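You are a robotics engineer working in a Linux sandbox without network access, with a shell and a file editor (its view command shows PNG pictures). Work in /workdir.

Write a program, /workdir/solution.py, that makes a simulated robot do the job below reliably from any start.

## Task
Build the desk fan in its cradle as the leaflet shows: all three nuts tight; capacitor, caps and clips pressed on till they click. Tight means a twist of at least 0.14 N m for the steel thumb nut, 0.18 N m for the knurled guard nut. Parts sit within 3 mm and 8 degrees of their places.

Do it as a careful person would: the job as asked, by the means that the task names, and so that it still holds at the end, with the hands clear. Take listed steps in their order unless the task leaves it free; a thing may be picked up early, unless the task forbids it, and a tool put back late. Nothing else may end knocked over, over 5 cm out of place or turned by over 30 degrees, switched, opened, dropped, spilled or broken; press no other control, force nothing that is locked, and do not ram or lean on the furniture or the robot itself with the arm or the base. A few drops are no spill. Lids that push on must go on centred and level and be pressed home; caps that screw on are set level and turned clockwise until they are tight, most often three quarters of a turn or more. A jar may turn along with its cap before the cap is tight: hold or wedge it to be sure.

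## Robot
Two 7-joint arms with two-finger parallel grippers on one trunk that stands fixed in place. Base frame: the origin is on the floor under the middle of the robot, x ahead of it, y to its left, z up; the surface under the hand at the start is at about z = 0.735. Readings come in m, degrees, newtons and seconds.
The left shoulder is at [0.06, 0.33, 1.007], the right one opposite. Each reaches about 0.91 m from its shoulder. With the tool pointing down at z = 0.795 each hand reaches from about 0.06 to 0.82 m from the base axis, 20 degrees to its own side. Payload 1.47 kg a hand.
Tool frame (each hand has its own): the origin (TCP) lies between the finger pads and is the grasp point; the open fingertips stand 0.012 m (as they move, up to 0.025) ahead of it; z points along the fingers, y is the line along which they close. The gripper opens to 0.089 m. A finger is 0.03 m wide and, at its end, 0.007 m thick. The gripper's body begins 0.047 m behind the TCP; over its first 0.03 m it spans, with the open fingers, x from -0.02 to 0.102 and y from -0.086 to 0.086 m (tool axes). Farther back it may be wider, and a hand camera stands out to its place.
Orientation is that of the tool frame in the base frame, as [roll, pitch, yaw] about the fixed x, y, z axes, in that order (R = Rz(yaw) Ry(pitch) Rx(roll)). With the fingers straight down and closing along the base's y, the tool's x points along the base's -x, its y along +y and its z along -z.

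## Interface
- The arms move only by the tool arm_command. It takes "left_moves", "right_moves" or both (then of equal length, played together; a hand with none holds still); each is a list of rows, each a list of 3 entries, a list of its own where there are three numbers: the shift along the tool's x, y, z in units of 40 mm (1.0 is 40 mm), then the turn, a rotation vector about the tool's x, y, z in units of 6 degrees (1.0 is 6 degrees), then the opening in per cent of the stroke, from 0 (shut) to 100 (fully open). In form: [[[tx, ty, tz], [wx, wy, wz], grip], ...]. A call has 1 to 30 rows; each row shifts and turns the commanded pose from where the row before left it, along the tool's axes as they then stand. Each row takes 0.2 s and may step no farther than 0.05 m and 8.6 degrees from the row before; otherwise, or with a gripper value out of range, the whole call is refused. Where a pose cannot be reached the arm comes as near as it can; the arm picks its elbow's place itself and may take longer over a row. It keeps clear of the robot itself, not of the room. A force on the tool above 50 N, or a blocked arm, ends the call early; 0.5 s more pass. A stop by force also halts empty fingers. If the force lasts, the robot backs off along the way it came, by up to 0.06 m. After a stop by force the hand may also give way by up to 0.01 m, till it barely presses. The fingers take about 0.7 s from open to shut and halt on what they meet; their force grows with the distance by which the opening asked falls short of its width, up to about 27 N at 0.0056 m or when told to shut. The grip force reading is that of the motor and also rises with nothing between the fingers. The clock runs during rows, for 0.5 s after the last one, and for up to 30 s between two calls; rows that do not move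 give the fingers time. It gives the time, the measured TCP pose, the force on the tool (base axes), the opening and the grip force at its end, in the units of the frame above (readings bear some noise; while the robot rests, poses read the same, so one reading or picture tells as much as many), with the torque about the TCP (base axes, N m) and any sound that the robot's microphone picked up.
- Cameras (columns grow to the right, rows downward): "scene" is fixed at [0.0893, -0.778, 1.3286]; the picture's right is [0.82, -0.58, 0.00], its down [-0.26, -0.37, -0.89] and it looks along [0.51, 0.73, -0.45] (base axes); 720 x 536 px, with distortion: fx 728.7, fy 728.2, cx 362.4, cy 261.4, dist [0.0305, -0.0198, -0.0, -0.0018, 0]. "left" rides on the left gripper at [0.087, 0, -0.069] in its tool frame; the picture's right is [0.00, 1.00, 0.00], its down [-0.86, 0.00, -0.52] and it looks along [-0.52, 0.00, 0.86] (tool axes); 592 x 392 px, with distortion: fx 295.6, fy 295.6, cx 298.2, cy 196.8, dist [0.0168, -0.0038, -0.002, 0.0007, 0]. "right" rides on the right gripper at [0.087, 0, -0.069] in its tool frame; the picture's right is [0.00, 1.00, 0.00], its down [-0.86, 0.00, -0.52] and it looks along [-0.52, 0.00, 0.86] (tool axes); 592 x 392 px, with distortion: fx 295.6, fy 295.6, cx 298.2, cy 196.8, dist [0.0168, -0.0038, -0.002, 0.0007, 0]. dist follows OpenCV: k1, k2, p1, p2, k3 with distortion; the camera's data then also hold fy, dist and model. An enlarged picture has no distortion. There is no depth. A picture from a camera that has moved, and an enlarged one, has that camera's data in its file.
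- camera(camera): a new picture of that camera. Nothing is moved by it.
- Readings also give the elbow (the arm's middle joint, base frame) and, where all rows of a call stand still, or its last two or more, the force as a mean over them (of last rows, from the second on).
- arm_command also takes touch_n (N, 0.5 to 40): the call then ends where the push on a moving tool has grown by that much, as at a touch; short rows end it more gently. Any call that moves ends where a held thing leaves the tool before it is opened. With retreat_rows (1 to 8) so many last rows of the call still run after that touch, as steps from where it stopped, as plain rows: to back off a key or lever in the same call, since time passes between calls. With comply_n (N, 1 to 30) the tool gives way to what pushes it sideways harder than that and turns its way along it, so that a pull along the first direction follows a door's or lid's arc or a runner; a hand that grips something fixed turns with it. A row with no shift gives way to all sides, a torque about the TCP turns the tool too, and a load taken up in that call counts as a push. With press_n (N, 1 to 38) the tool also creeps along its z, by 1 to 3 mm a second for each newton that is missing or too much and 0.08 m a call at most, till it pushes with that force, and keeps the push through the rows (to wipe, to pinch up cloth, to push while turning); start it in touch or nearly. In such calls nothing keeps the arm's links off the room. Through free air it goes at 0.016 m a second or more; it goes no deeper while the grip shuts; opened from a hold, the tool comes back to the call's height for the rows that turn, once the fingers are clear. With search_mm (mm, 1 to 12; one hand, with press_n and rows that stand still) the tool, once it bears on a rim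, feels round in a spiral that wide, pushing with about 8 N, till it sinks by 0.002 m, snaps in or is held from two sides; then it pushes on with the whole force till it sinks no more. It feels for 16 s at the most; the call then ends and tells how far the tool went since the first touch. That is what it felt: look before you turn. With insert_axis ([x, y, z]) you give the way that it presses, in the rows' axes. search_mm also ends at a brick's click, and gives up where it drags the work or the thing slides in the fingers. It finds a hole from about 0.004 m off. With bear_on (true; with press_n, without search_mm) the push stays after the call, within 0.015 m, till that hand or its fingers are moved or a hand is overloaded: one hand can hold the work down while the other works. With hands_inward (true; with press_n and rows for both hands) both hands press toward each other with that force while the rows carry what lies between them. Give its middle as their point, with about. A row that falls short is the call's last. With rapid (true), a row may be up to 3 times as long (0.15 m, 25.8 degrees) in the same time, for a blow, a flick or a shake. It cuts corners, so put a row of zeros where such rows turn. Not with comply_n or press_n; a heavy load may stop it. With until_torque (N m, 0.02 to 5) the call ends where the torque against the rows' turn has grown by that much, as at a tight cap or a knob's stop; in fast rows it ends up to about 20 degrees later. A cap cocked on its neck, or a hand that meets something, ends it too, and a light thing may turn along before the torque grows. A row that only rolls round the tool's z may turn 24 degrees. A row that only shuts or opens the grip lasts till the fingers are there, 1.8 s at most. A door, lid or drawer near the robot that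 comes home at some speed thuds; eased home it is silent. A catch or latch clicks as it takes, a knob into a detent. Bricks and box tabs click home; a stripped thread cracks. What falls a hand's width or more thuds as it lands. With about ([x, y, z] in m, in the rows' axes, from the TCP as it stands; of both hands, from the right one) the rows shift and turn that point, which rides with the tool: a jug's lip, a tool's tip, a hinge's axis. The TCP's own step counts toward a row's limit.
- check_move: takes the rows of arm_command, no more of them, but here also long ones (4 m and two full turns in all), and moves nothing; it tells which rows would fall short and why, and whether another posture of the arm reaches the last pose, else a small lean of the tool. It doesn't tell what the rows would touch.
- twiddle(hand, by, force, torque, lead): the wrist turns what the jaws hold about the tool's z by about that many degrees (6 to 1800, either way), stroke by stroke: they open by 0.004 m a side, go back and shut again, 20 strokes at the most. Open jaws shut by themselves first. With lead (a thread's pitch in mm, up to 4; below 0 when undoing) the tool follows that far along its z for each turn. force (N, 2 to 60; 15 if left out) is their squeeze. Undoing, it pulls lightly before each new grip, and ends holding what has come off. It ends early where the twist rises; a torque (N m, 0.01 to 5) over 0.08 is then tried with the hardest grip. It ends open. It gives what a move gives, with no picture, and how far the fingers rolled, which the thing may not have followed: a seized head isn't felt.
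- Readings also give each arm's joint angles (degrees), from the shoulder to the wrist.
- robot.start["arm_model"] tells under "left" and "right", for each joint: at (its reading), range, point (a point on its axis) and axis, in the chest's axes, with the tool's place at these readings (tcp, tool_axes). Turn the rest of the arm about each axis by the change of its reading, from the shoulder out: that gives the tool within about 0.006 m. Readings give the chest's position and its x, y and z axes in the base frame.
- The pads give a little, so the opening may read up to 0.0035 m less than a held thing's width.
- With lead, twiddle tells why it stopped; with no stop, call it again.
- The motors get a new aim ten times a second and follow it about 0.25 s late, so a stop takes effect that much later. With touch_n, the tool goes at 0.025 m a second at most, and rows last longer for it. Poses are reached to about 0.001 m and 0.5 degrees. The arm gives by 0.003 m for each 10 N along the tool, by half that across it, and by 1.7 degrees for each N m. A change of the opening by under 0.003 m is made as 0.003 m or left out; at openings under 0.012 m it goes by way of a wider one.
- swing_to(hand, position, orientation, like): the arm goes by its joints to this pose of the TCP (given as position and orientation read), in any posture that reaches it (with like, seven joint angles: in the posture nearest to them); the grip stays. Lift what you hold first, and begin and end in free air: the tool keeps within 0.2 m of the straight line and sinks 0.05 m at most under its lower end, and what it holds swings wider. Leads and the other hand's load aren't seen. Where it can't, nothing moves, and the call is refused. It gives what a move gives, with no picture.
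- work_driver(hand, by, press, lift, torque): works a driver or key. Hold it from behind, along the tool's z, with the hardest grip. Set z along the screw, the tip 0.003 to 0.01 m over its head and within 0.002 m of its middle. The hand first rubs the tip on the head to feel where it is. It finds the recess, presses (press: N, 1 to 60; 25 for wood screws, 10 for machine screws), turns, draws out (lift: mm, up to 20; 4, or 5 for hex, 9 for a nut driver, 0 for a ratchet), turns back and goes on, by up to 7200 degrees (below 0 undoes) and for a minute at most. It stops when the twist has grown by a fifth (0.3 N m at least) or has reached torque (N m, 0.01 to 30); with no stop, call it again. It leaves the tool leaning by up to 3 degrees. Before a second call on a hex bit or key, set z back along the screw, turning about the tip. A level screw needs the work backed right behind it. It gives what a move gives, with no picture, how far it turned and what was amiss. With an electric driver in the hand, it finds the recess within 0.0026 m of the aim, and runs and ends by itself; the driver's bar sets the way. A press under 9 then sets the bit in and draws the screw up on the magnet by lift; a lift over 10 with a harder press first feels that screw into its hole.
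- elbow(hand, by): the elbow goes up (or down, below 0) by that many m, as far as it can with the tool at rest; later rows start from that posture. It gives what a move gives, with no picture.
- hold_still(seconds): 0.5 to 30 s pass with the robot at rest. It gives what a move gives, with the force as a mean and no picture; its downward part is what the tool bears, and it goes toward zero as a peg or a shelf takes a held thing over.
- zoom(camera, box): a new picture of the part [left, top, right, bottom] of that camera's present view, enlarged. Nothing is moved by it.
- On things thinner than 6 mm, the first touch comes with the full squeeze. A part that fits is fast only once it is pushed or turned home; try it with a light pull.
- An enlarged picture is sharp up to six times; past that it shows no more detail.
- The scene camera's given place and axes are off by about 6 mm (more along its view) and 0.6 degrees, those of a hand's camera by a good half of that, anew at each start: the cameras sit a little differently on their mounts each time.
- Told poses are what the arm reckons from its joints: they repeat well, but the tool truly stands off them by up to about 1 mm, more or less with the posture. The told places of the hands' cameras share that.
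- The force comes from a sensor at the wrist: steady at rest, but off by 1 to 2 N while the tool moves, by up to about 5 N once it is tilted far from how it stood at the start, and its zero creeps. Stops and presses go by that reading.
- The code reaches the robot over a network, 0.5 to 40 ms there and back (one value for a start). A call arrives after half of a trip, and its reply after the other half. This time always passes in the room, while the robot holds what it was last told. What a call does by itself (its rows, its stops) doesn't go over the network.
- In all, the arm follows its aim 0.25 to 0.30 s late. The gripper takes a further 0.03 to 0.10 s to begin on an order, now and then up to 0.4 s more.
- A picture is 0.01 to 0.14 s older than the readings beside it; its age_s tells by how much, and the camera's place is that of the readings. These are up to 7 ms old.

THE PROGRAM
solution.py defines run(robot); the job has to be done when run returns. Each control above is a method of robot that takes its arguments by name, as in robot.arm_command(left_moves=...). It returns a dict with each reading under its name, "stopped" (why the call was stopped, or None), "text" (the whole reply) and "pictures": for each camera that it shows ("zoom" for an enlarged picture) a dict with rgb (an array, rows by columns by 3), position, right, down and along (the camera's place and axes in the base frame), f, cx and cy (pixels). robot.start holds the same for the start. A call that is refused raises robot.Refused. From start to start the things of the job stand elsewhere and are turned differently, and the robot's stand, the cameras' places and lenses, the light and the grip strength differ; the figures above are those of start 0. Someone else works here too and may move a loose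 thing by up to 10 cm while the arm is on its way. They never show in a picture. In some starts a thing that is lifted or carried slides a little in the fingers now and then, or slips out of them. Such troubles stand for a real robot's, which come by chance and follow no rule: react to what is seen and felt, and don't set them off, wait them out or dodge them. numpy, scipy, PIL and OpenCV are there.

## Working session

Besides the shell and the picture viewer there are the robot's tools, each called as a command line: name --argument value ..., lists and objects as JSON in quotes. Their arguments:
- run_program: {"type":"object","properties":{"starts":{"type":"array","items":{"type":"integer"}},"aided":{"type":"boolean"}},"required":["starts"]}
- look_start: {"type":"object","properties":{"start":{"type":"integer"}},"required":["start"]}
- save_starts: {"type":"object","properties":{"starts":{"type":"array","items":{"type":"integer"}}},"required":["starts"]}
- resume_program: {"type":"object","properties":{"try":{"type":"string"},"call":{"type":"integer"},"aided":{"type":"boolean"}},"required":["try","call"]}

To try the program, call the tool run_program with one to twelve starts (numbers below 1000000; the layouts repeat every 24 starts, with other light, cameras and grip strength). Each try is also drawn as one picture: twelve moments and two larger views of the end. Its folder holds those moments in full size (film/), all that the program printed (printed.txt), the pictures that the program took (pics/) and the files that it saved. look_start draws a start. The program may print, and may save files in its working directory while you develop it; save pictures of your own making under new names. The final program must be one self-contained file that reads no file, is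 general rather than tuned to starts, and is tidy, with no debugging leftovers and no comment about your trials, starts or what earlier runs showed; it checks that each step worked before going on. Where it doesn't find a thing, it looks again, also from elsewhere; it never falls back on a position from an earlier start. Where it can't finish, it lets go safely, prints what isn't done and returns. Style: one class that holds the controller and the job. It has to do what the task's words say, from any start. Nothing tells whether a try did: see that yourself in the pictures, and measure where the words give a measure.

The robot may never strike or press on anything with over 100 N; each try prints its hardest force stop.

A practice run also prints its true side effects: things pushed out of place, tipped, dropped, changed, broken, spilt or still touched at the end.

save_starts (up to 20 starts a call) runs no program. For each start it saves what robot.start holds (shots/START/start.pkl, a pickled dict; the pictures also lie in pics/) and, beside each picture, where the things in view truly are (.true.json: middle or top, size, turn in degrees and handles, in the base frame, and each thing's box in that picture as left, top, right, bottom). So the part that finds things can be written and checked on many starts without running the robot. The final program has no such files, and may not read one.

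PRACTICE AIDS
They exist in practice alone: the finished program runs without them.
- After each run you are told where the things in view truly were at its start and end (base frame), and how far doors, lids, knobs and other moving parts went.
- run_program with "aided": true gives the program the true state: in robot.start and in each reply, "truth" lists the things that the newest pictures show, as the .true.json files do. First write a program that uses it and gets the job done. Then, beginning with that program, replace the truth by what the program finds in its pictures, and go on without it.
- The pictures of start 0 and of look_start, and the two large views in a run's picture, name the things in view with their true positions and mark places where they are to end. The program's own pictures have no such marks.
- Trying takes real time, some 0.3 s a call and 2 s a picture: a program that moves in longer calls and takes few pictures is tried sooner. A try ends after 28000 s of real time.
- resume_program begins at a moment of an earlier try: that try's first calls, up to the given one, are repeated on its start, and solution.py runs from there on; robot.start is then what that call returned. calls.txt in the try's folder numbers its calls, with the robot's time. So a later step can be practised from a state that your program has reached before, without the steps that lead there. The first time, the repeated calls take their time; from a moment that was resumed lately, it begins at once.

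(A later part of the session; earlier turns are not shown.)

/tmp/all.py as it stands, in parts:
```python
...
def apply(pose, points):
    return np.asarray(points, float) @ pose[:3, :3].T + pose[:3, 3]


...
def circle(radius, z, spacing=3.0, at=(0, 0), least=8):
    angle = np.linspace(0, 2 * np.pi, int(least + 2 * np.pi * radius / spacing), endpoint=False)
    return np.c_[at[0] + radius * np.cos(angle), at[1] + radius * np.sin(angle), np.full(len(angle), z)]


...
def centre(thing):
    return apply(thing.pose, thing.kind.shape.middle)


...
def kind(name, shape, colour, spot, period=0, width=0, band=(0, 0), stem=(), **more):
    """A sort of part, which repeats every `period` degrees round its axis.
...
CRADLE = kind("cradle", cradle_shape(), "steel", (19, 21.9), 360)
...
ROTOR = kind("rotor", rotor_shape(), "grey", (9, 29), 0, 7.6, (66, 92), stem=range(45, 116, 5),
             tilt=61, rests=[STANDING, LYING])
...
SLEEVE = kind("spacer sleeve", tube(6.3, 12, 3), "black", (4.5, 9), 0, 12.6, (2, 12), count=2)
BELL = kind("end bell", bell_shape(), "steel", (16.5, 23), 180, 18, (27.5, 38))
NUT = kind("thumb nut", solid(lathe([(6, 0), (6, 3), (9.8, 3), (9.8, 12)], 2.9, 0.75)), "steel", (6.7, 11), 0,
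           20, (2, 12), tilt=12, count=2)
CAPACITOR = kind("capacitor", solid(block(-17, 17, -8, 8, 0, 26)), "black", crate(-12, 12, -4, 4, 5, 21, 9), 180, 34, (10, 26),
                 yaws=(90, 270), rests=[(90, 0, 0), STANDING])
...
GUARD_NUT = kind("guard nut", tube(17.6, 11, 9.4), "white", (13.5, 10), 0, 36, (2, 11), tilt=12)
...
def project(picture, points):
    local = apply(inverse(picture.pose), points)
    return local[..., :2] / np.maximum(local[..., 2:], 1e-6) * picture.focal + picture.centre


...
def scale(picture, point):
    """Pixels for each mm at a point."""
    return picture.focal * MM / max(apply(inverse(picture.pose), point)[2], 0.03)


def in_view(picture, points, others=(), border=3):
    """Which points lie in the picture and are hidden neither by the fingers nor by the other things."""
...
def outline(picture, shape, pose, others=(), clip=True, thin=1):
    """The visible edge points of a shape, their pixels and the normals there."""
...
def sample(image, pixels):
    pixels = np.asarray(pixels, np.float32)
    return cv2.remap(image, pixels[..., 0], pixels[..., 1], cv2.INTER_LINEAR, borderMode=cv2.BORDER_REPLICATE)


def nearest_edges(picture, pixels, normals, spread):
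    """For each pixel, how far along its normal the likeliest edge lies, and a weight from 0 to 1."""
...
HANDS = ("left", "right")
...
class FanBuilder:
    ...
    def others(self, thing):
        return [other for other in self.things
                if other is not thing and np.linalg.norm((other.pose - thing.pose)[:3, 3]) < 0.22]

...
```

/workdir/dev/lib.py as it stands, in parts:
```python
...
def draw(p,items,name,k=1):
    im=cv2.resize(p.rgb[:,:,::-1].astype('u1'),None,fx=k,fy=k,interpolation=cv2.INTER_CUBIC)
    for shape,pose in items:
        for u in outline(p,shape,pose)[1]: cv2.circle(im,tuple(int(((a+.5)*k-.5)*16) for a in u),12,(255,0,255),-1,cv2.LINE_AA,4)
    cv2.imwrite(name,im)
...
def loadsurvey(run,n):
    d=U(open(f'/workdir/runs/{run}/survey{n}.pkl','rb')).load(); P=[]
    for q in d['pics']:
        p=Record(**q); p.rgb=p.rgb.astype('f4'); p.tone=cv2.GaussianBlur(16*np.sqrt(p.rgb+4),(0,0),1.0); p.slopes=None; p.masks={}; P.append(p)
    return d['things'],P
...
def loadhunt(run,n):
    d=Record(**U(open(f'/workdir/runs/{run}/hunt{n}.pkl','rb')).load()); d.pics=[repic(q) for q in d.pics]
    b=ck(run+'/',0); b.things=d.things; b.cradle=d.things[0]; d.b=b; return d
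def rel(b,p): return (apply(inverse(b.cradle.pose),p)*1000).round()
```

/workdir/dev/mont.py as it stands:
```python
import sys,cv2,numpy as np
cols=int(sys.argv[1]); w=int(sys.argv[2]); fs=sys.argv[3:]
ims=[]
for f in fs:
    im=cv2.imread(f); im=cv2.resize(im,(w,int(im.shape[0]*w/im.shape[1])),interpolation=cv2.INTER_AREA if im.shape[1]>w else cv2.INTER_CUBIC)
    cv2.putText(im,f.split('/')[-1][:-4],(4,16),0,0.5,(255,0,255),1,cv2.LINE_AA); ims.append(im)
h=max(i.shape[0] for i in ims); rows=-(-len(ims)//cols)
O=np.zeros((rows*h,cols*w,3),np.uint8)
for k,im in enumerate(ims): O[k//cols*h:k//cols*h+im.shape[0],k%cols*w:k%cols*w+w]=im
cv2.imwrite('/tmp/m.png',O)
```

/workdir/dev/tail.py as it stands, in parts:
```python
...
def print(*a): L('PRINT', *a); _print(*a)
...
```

```bash
cd /workdir; cat > /tmp/h2.py <<'P'
exec(open('/workdir/dev/lib.py').read())
i=0
for run,n in (('022_start5',8),('022_start12',47),('022_start12',45),('022_start12',51),('022_start11',25)):
    d=loadhunt(run,n); o=d.out[0]
    print([ (t.kind.name, rel(d.b,centre(t)).tolist()) for t in d.things if np.linalg.norm(centre(t)-centre(o))<.04])
    for p in d.pics[1:4]:
        draw(p,[(o.kind.shape,o.pose)],f'/tmp/q{i:02d}.png'); i+=1
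        u=project(p,apply(o.pose,o.kind.trace)); print(cv2.cvtColor(sample(p.rgb,u[None])/255,cv2.COLOR_RGB2HSV)[0].mean(0), in_view(p,apply(o.pose,o.kind.trace),d.b.others(o)).mean())
P
OMP_NUM_THREADS=1 python3 /tmp/h2.py; python3 dev/mont.py 5 300 /tmp/q0[036].png /tmp/q09.png /tmp/q12.png /tmp/q0[147].png /tmp/q10.png /tmp/q13.png
```

```text
[('guard clip', [25.0, 155.0, 8.0])]
[123.55   0.48   0.56] 0.0
[125.76   0.5    0.64] 0.0
[124.06   0.43   0.62] 0.0
[('guard clip', [88.0, 75.0, 8.0])]
[111.93   0.46   0.55] 0.0
[115.44   0.51   0.51] 0.0
[111.72   0.5    0.45] 0.0
[]
[30.07  0.37  0.32] 1.0
[29.6   0.4   0.19] 1.0
[29.43  0.37  0.24] 1.0
[]
[56.24  0.23  0.39] 1.0
[52.42  0.23  0.35] 1.0
[46.51  0.2   0.48] 1.0
[('cradle', [0.0, -0.0, 44.0]), ('bronze bush', [0.0, 0.0, 27.0])]
[48.43  0.74  0.61] 1.0
[48.9   0.73  0.78] 1.0
[48.58  0.74  0.68] 1.0
```

View /tmp/m.png

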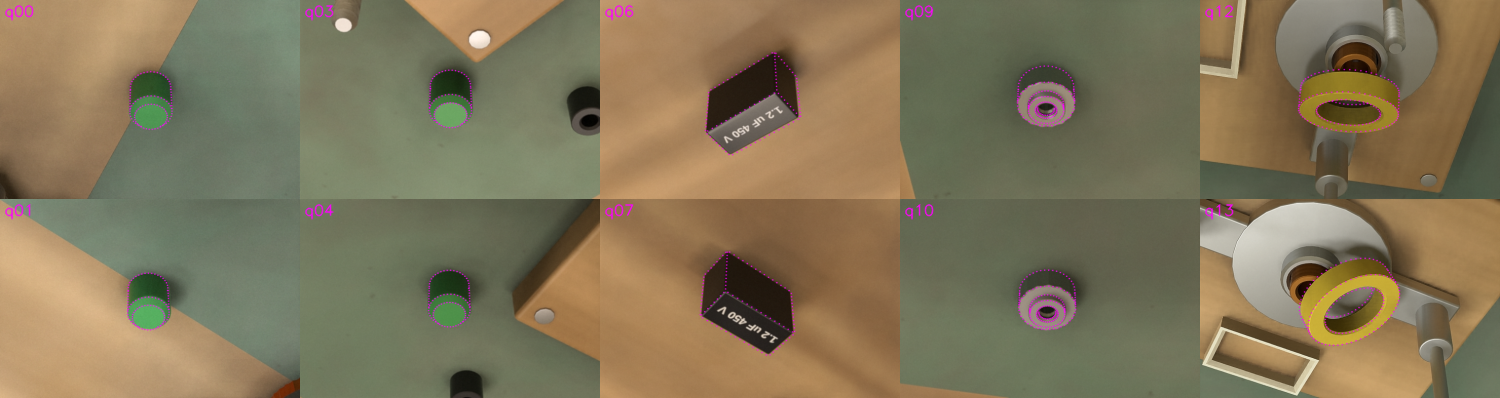

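```bash
cd /workdir; cat > /tmp/h3.py <<'P'
exec(open('/workdir/dev/lib.py').read())
for run in ['021_start1','021_start4','021_start5','021_start8','022_start3','022_start11','022_start12']:
    things,P=loadsurvey(run,1); out=[]
    for h in HANDS:
        for k in (CRADLE,BELL,NUT,CAPACITOR,SLEEVE,ROTOR,GUARD_NUT):
            c=[]
            for t in things:
                if t.kind is k:
                    for p in P:
                        s=apply(t.pose,k.trace); m=in_view(p,s,[o for o in things if o is not t])
                        if p.hand==h and m.any(): c.append(sample(p.rgb,project(p,s[m])[None])[0])
            if c:
                c=np.median(np.vstack(c),0); out.append(f'{k.name[-5:]} {c[0]/c[1]:.2f},{c[2]/c[1]:.2f},{c[1]:.0f}')
        out.append('\n     ')
    print(run[9:],' '.join(out[:-1]))
P
OMP_NUM_THREADS=1 python3 /tmp/h3.py
```

```text
1 radle 0.97,0.98,206  bell 0.97,0.96,151 b nut 0.97,0.96,189 citor 0.99,0.99,58 leeve 0.97,0.95,48 rotor 0.95,0.94,152 d nut 0.99,0.92,237 
      radle 0.99,1.00,252  bell 0.97,1.00,247 b nut 0.98,0.97,200 citor 0.98,0.99,93 leeve 0.95,0.99,52 rotor 0.99,0.96,203
4 radle 1.00,0.94,244  bell 1.02,0.91,178 b nut 1.02,0.91,200 citor 1.03,0.93,96 leeve 1.02,0.90,66 rotor 1.00,0.89,124 d nut 1.00,0.96,255 
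      radle 0.99,0.99,244  bell 0.99,1.00,239 b nut 1.00,0.94,225 leeve 1.01,0.92,116 rotor 1.00,0.95,238 d nut 0.98,0.92,246
5 radle 1.03,0.96,223 b nut 1.02,0.96,195 citor 1.03,0.97,89 leeve 1.04,0.95,71 rotor 0.99,0.87,107 d nut 1.03,0.91,237 
      radle 1.00,1.01,245  bell 1.00,1.00,241 b nut 1.00,1.01,252 citor 0.93,0.87,38 leeve 1.01,0.88,48 rotor 1.03,0.94,149 d nut 1.00,0.99,251
8 radle 0.98,0.97,181  bell 0.99,0.95,160 b nut 0.99,0.96,176 citor 0.99,1.00,118 leeve 0.99,0.97,66 rotor 0.98,0.94,124 d nut 1.00,0.95,255 
      radle 1.00,1.00,254  bell 0.99,0.99,241 b nut 1.00,1.00,251 citor 1.00,0.98,82 leeve 0.97,0.94,73 rotor 0.99,0.96,169 d nut 1.00,0.94,254
3 radle 0.93,1.00,186  bell 0.94,0.98,161 b nut 0.94,0.98,170 citor 0.93,1.02,91 leeve 0.92,1.01,73 rotor 0.89,0.88,82 d nut 0.95,0.96,234 
      radle 0.99,1.00,255  bell 0.98,1.02,251 b nut 0.96,1.02,235 leeve 0.95,0.98,52 rotor 0.94,0.94,131 d nut 0.99,0.93,228
11 radle 1.01,0.93,179  bell 1.01,0.96,186 b nut 1.02,0.92,144 leeve 0.93,0.72,22 rotor 1.04,0.87,106 d nut 1.02,0.89,215 
      radle 1.00,0.97,217  bell 1.01,0.95,211 b nut 1.00,0.98,222 citor 1.03,0.95,91 leeve 1.02,0.94,73 rotor 1.02,0.85,104 d nut 1.01,0.91,224
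12 radle 1.03,0.91,200 b nut 1.03,0.91,203 citor 1.05,0.91,75 leeve 1.05,0.89,75 d nut 1.00,0.93,245 
      radle 1.06,0.95,228  bell 1.09,0.91,188 b nut 1.05,0.99,221 citor 1.11,0.89,102 leeve 1.16,0.88,65 rotor 1.10,0.86,131 d nut 1.07,0.88,226
```

```bash
cd /workdir; cat > /tmp/h2.py <<'P'
exec(open('/workdir/dev/lib.py').read())
d=loadhunt('022_start12',32); o=d.out[0]
for i,p in enumerate(d.pics[:4]):
    im=cv2.resize(p.rgb[:,:,::-1].astype('u1'),None,fx=2,fy=2,interpolation=cv2.INTER_CUBIC)
    pts,u,n=outline(p,ROTOR.shape,o.pose); off,w=nearest_edges(p,u,n,max(.35*scale(p,centre(o)),.9))
    for a,b in zip(u,w): cv2.circle(im,tuple(int(((c+.5)*2-.5)*16) for c in a),16,(0,255,0) if b>.3 else (255,0,255),-1,cv2.LINE_AA,4)
    c=(project(p,centre(o))*2).astype(int); im=cv2.copyMakeBorder(im,400,400,400,400,0)[c[1]+50:c[1]+750,c[0]+50:c[0]+750]
    cv2.imwrite(f'/tmp/q{i:02d}.png',im); print(w.mean(), scale(p,centre(o)))
P
OMP_NUM_THREADS=1 python3 /tmp/h2.py; python3 dev/mont.py 2 650 /tmp/q0[0-3].png
```

```text
0.2945904695446432 2.370213899692558
0.18912868093419302 2.3754009709842956
0.3270078596494828 2.3786394446133388
```

View /tmp/m.png

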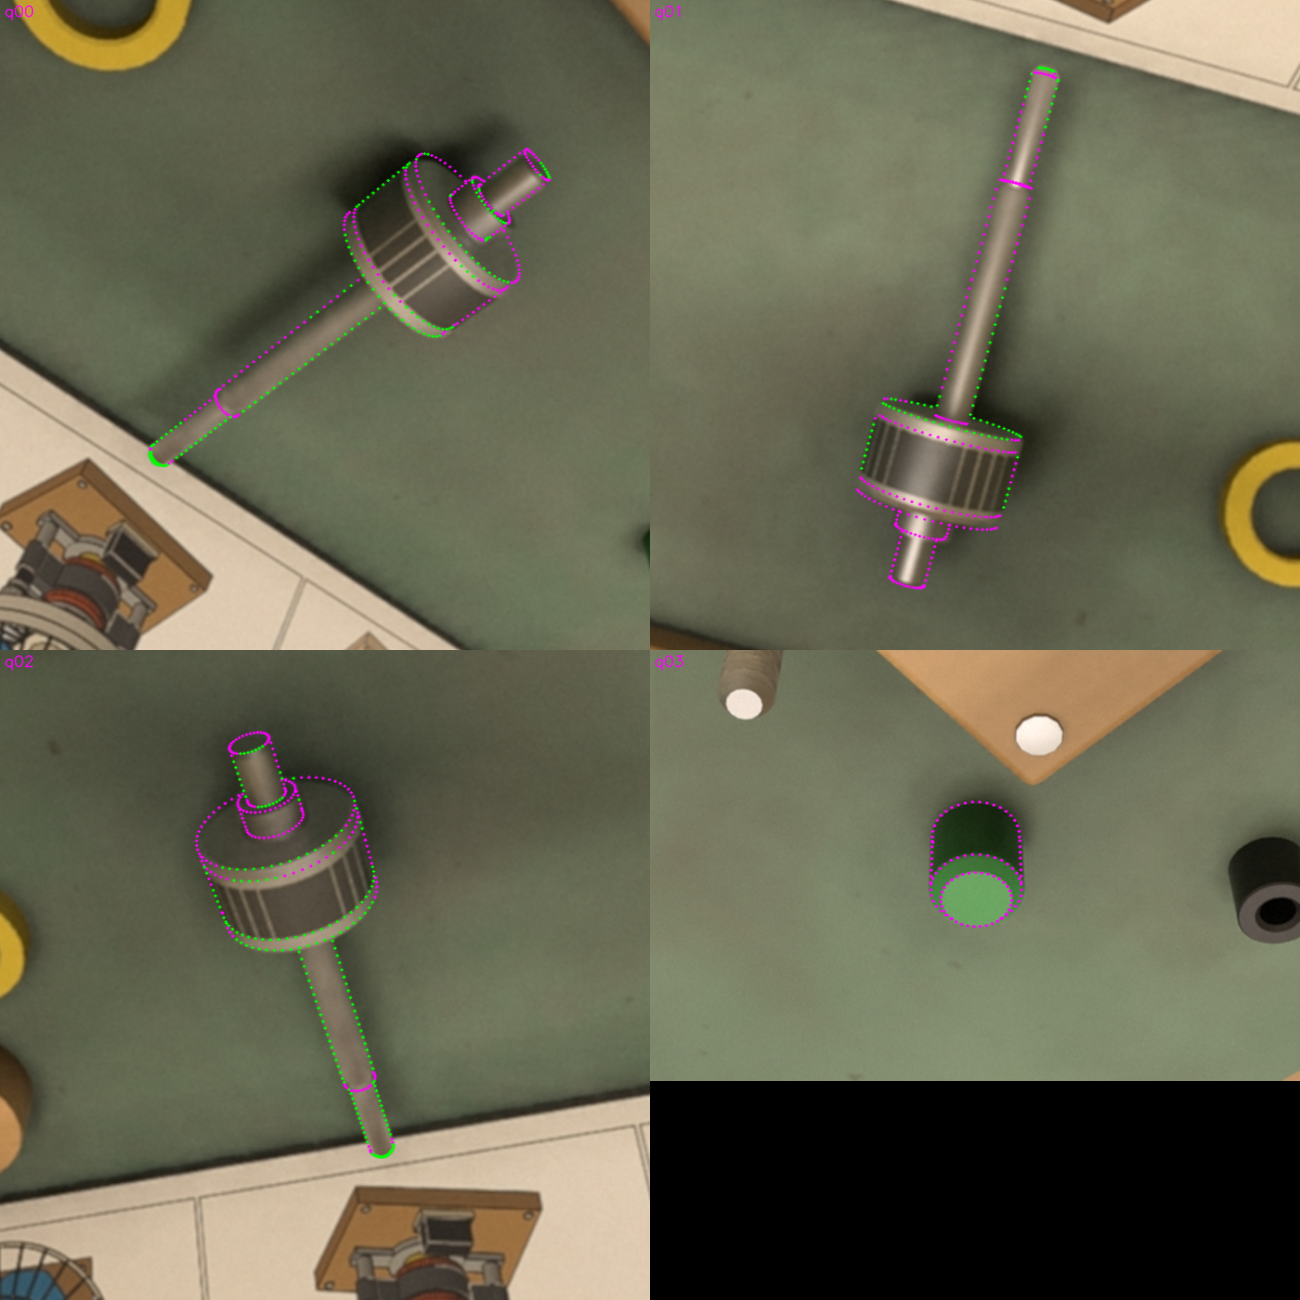

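```bash
cd /workdir; ALL=1 N=12 W=200 dev/ls 022_start12 "take bronze" "PRINT" | head -14; grep -n -B7 "slipped out" runs/022_start12/log.txt | cut -c1-220 | head -20
```

```text
 take bronze bush [530.8 0.5 740.1] (right, 3.8, 0, 0, 7.3, open, 24, az, 30, 30)
 #103 r 16 t 238.00 [528.5 0.5 821.5] F [0.0, 0.1, -0.4] T 0.01 az 30 j3 90 w 44.50 0.20 
 fit15 take bronze bush sup 0.53 col 1.00 d [-0.3 1.8 -0.1] [-0. 0. -0.] at [109. 110.1 -0.1] slant 0.00
 #105 r 4 t 239.60 [529.3 2.5 784.1] F [0.3, 0.1, 0.0] T 0.02 az 30 j3 89 w 24.40 0.10 
 #106 r 4 {touch_n: 6} t 241.00 [530. 3.1 776. ] F [0.2, 0.1, -0.1] T 0.02 az 30 j3 89 w 24.40 0.00 
 fit16 take bronze bush sup 0.50 col 1.00 d [-0.7 -0.4 -0. ] [0. 0. -0.] at [108.6 110.8 -0.2] slant 0.00
 #108 r 1 t 242.30 [530. 3.1 776.1] F [0.2, 0.2, -0.2] T 0.02 az 30 j3 89 w 0.00 23.20 
 #109 r 1 t 243.70 [530. 3.1 776.1] F [0.3, 0.1, -0.1] T 0.02 az 30 j3 89 w 24.10 0.10 
PRINT Setback: the fingers did not close on the bronze bush.
 take bronze bush [530.8 2.1 741.6] (right, 3.8, 0, 0, 7.3, open, 24, az, 30, 30)
 #307 r 23 t 729.40 [530.2 2.8 823. ] F [0.3, -0.1, -0.5] T 0.02 az 30 j3 -2 w 43.90 0.00 
 fit17 take bronze bush sup 0.51 col 1.00 d [0.3 0.3 -0.1] [-0. 0. -0.] at [109.1 109.5 1.4] slant 0.00
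665-    #854 arm_c r 4  t 1897.00 [768.4   2.5 785.2] F [-0.1, -0.6, -0.2] T 0.06 az 30 j3 -2 w 24.10 0.10  
666-    #855 arm_c r 4 {'touch_n': 6} t 1898.30 [768.4   2.1 767.4] F [0.2, -0.4, 0.0] T 0.05 az 30 j3 -1 w 24.10 0.10  
667-  fit43 take guard clip sup 0.32 col 0.67 d [-0.3  0.1  0.1] [-0. -0. -0.] at [ 112.1 -133.4    0.2] slant 0.00
668-    #857 arm_c r 1  t 1899.40 [768.5   2.2 767.7] F [0.4, -0.3, 0.6] T 0.05 az 30 j3 -1 w 14.80 28.00  
669-    #858 arm_c r 4  t 1900.80 [768.3   2.5 787.7] F [-0.1, -0.5, -0.1] T 0.06 az 30 j3 -2 w 14.80 28.00  
670-  fit44 weigh_up guard clip sup 0.40 col 0.20 d [-0.3  0.6 -0.4] [-0.1 -0.1 -0.1] at [ 111.7 -133.8   20.6] slant 0.27
671-    #860 arm_c r 24  t 1903.00 [659.4   6.4 814.4] F [-0.2, -0.4, 0.1] T 0.04 az 34 j3 0 w 0.00 21.90 stopped in row 7 (right hand): the held thing left the tool 
672:PRINT Setback: the guard clip has slipped out of the fingers.
```

```bash
cd /workdir; grep -h "arm_c" runs/02[12]_*/log.txt | sed -E 's/.* j3 (-?[0-9]+) .*/\1/' | awk '{a=$1<0?-$1:$1; h[int(a/10)*10]++} END{for(k=0;k<=120;k+=10) printf "%d:%d ",k,h[k]; print ""}'; grep -h "touch_n\|press_n\|until_tor" runs/02[12]_*/log.txt | sed -E 's/.* j3 (-?[0-9]+) .*/\1/' | awk '{a=$1<0?-$1:$1; h[int(a/10)*10]++} END{for(k=0;k<=120;k+=10) printf "%d:%d ",k,h[k]; print ""}'; grep -n -B9 "#103 " runs/022_start12/log.txt | cut -c1-170;  grep -n -B3 -A1 -E "arm_c.* j3 -?([6-9][0-9]|1[0-9][0-9]) " runs/021*/log.txt | cut -c6-150 | head -30
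```

```text
0:942 10:1307 20:649 30:306 40:101 50:62 60:19 70:5 80:6 90:3 100:2 110:0 120:0 
0:148 10:237 20:74 30:55 40:47 50:13 60:4 70:0 80:1 90:0 100:1 110:0 120:0 
80-    #95 arm_c r 4  t 220.50 [ 801.1 -132.2  785.9] F [0.2, -0.1, -0.6] T 0.02 az 15 j3 10 w 37.60 28.30  
81-  fit12 weigh_up badge cap sup 0.54 col 0.08 d [-0.4 -0.5 -0.4] [-0.1  0.  -0.1] at [ -24.3 -166.7   21.6] slant 0.17
82-    #97 arm_c r 29  t 227.40 [ 336.2 -143.   778.7] F [0.2, -0.2, -0.4] T 0.02 az 45 j3 99 w 37.60 27.80  
83-  fit13 weigh_up badge cap sup 0.56 col 0.46 d [0.1 0.  0. ] [-0.1 -0.1 -0.1] at [-32.6 299.7  14.4] slant 0.25
84-    #99 arm_c r 6 {'touch_n': 3} t 229.50 [ 336.4 -142.5  765.6] F [-0.5, -0.5, 1.4] T 0.01 az 45 j3 108 w 37.60 28.10 stopped in row 6 (right hand): TOUCH 
85-    #100 arm_c r 1  t 230.50 [ 336.5 -142.5  765.6] F [0.1, -0.1, -0.1] T 0.02 az 45 j3 108 w 48.40 0.10  
86-    #101 arm_c r 5  t 232.10 [ 336.1 -142.8  820.7] F [0.3, -0.2, -0.2] T 0.03 az 45 j3 70 w 48.40 0.20  
87-  fit14 set_down badge cap sup 0.54 col 1.00 d [0.8 0.1 0.3] [-0.  0.  0.] at [-32.3 299.2   0.3] slant 0.00
88- take bronze bush [530.8   0.5 740.1] ('right', 3.8, 0, 0, 7.3, 'open', 24, 'az', 30, 30)
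89:    #103 arm_c r 16  t 238.00 [528.5   0.5 821.5] F [0.0, 0.1, -0.4] T 0.01 az 30 j3 90 w 44.50 0.20  
021_start1/log.txt-55-    #73 arm_c r 1  t 172.80 [652.  -76.4 768. ] F [0.3, 0.4, 0.5] T -0.03 az 156 j3 -13 w 34.10 27.70  
021_start1/log.txt-56-    #74 arm_c r 4  t 174.10 [651.3 -76.  787.8] F [0.4, 0.6, -0.1] T -0.05 az 156 j3 -12 w 34.10 27.30  
021_start1/log.txt-57-  fit7 weigh_up capacitor sup 0.47 col 0.83 d [-0.2 -0.  -0. ] [ 0.  -0.4 -0.2] at [-129.9  -87.2   28.8] slant 90.32
021_start1/log.txt:58:    #76 arm_c r 30  t 180.80 [334.9 -18.1 775.9] F [-0.1, 0.8, 0.0] T -0.11 az -1 j3 -68 w 34.10 28.00  
021_start1/log.txt:59:    #77 arm_c r 1  t 181.50 [335.1 -18.2 776. ] F [-0.2, 0.8, 0.1] T -0.11 az 0 j3 -68 w 34.10 27.50  
021_start1/log.txt-60-  fit8 weigh_up capacitor sup 0.48 col 0.79 d [-0.  -0.3  0.2] [ 0.  -0.5  0.1] at [-60.8 229.7  13.8] slant 0.42
021_start1/log.txt:61:    #79 arm_c r 6 {'touch_n': 3} t 183.30 [335.1 -18.2 760.9] F [0.1, 0.9, 0.2] T -0.12 az -1 j3 -65 w 34.10 27.50  
021_start1/log.txt:62:    #80 arm_c r 1  t 184.20 [335.1 -18.2 760.9] F [0.0, 1.0, 0.3] T -0.13 az -1 j3 -65 w 43.90 0.10  
021_start1/log.txt:63:    #81 arm_c r 5  t 185.80 [335.1 -18.1 815.3] F [-0.2, 0.9, 0.0] T -0.12 az -1 j3 -76 w 43.90 0.00  
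021_start1/log.txt-64-  fit9 set_down capacitor sup 0.42 col 0.67 d [-0.1 -0.7 -0.1] [0. 0. 0.] at [-61.4 229.8  -0.1] slant 0.00
021_start1/log.txt-65-  plan_relay 1s guard clip (array([ 340., -120.]), 0)
021_start1/log.txt-66- take guard clip [682.   18.  743.1] ('right', 2.2, 0, 0, 4.0, 'open', 24, 'az', 30, 30)
021_start1/log.txt:67:    #83 arm_c r 2  t 193.80 [334.6 -18.1 854.8] F [-0.2, 0.8, 0.1] T -0.11 az -1 j3 -90 w 43.90 0.10  
021_start1/log.txt-68-    #84 swing r 0  t 196.30 [334.6 -19.3 857. ] F [-0.1, 1.0, 0.2] T -0.14 az -1 j3 -4 w 43.90 0.10  

021_start5/log.txt-112-    #151 arm_c r 1  t 355.70 [505.3 113.6 765.8] F [0.2, 0.9, 0.0] T 0.02 az -79 j3 15 w 34.10 25.90  
021_start5/log.txt-113-    #152 arm_c r 4  t 357.10 [505. 113. 786.] F [0.6, 1.1, -0.6] T 0.05 az -79 j3 15 w 34.10 25.60  
021_start5/log.txt-114-  fit9 weigh_up capacitor sup 0.63 col 0.83 d [-0.1  0.5  0.1] [-0.1 -0.6  0.1] at [197.   90.   28.9] slant 90.59
021_start5/log.txt:115:    #154 arm_c r 25  t 362.80 [454.6 119.1 773.2] F [0.3, 0.9, -0.3] T -0.07 az 0 j3 -65 w 34.10 25.70  
021_start5/log.txt-116-  fit10 weigh_up capacitor sup 0.50 col 0.83 d [0.  0.  0.2] [ 0.  -0.3 -0.1] at [176.2 111.3  12.9] slant 0.22
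021_start5/log.txt:117:    #156 arm_c r 6 {'touch_n': 3} t 365.00 [454.8 119.6 760.1] F [0.0, 0.7, 0.0] T -0.04 az 0 j3 -64 w 34.10 25.90 stopped
021_start5/log.txt:118:    #157 arm_c r 1  t 366.00 [454.8 119.6 760.1] F [0.1, 0.6, -0.4] T -0.04 az 0 j3 -64 w 44.00 0.00  
021_start5/log.txt:119:    #158 arm_c r 5  t 367.60 [454.7 119.4 815. ] F [0.0, 0.7, -0.5] T -0.07 az 0 j3 -68 w 44.00 0.10  
021_start5/log.txt-120-  fit11 set_down capacitor sup 0.50 col 0.92 d [ 0.5 -0.2 -0.1] [0.  0.  0.1] at [176.4 111.1  -0.1] slant 0.00
021_start5/log.txt-121- take bronze bush [513.9 -80.3 739.7] ('right', 5.2, 0, -8, 7.3, 'open', 24, 'az', 0, 45)
021_start5/log.txt:122:    #160 arm_c r 2  t 382.60 [454.4 118.9 854.3] F [0.2, 0.7, -0.5] T -0.05 az 0 j3 -72 w 44.00 0.00  
021_start5/log.txt-123-    #161 swing r 0  t 385.40 [455.9 119.7 855.4] F [0.6, 0.6, -0.3] T -0.05 az 0 j3 -1 w 44.00 0.10  

021_start8/log.txt-48-  fit8 weigh_up capacitor sup 0.45 col 0.00 d [-0.  -0.6  0.3] [-0.  -0.6 -0.1] at [ -4.7 250.2  13.6] slant 0.51
021_start8/log.txt-49-    #58 arm_c l 5 {'touch_n': 3} t 150.50 [417.3  37.8 764.8] F [0.3, 0.4, 0.1] T -0.03 az 0 j3 -56 w 34.10 27.20 stopped i
```

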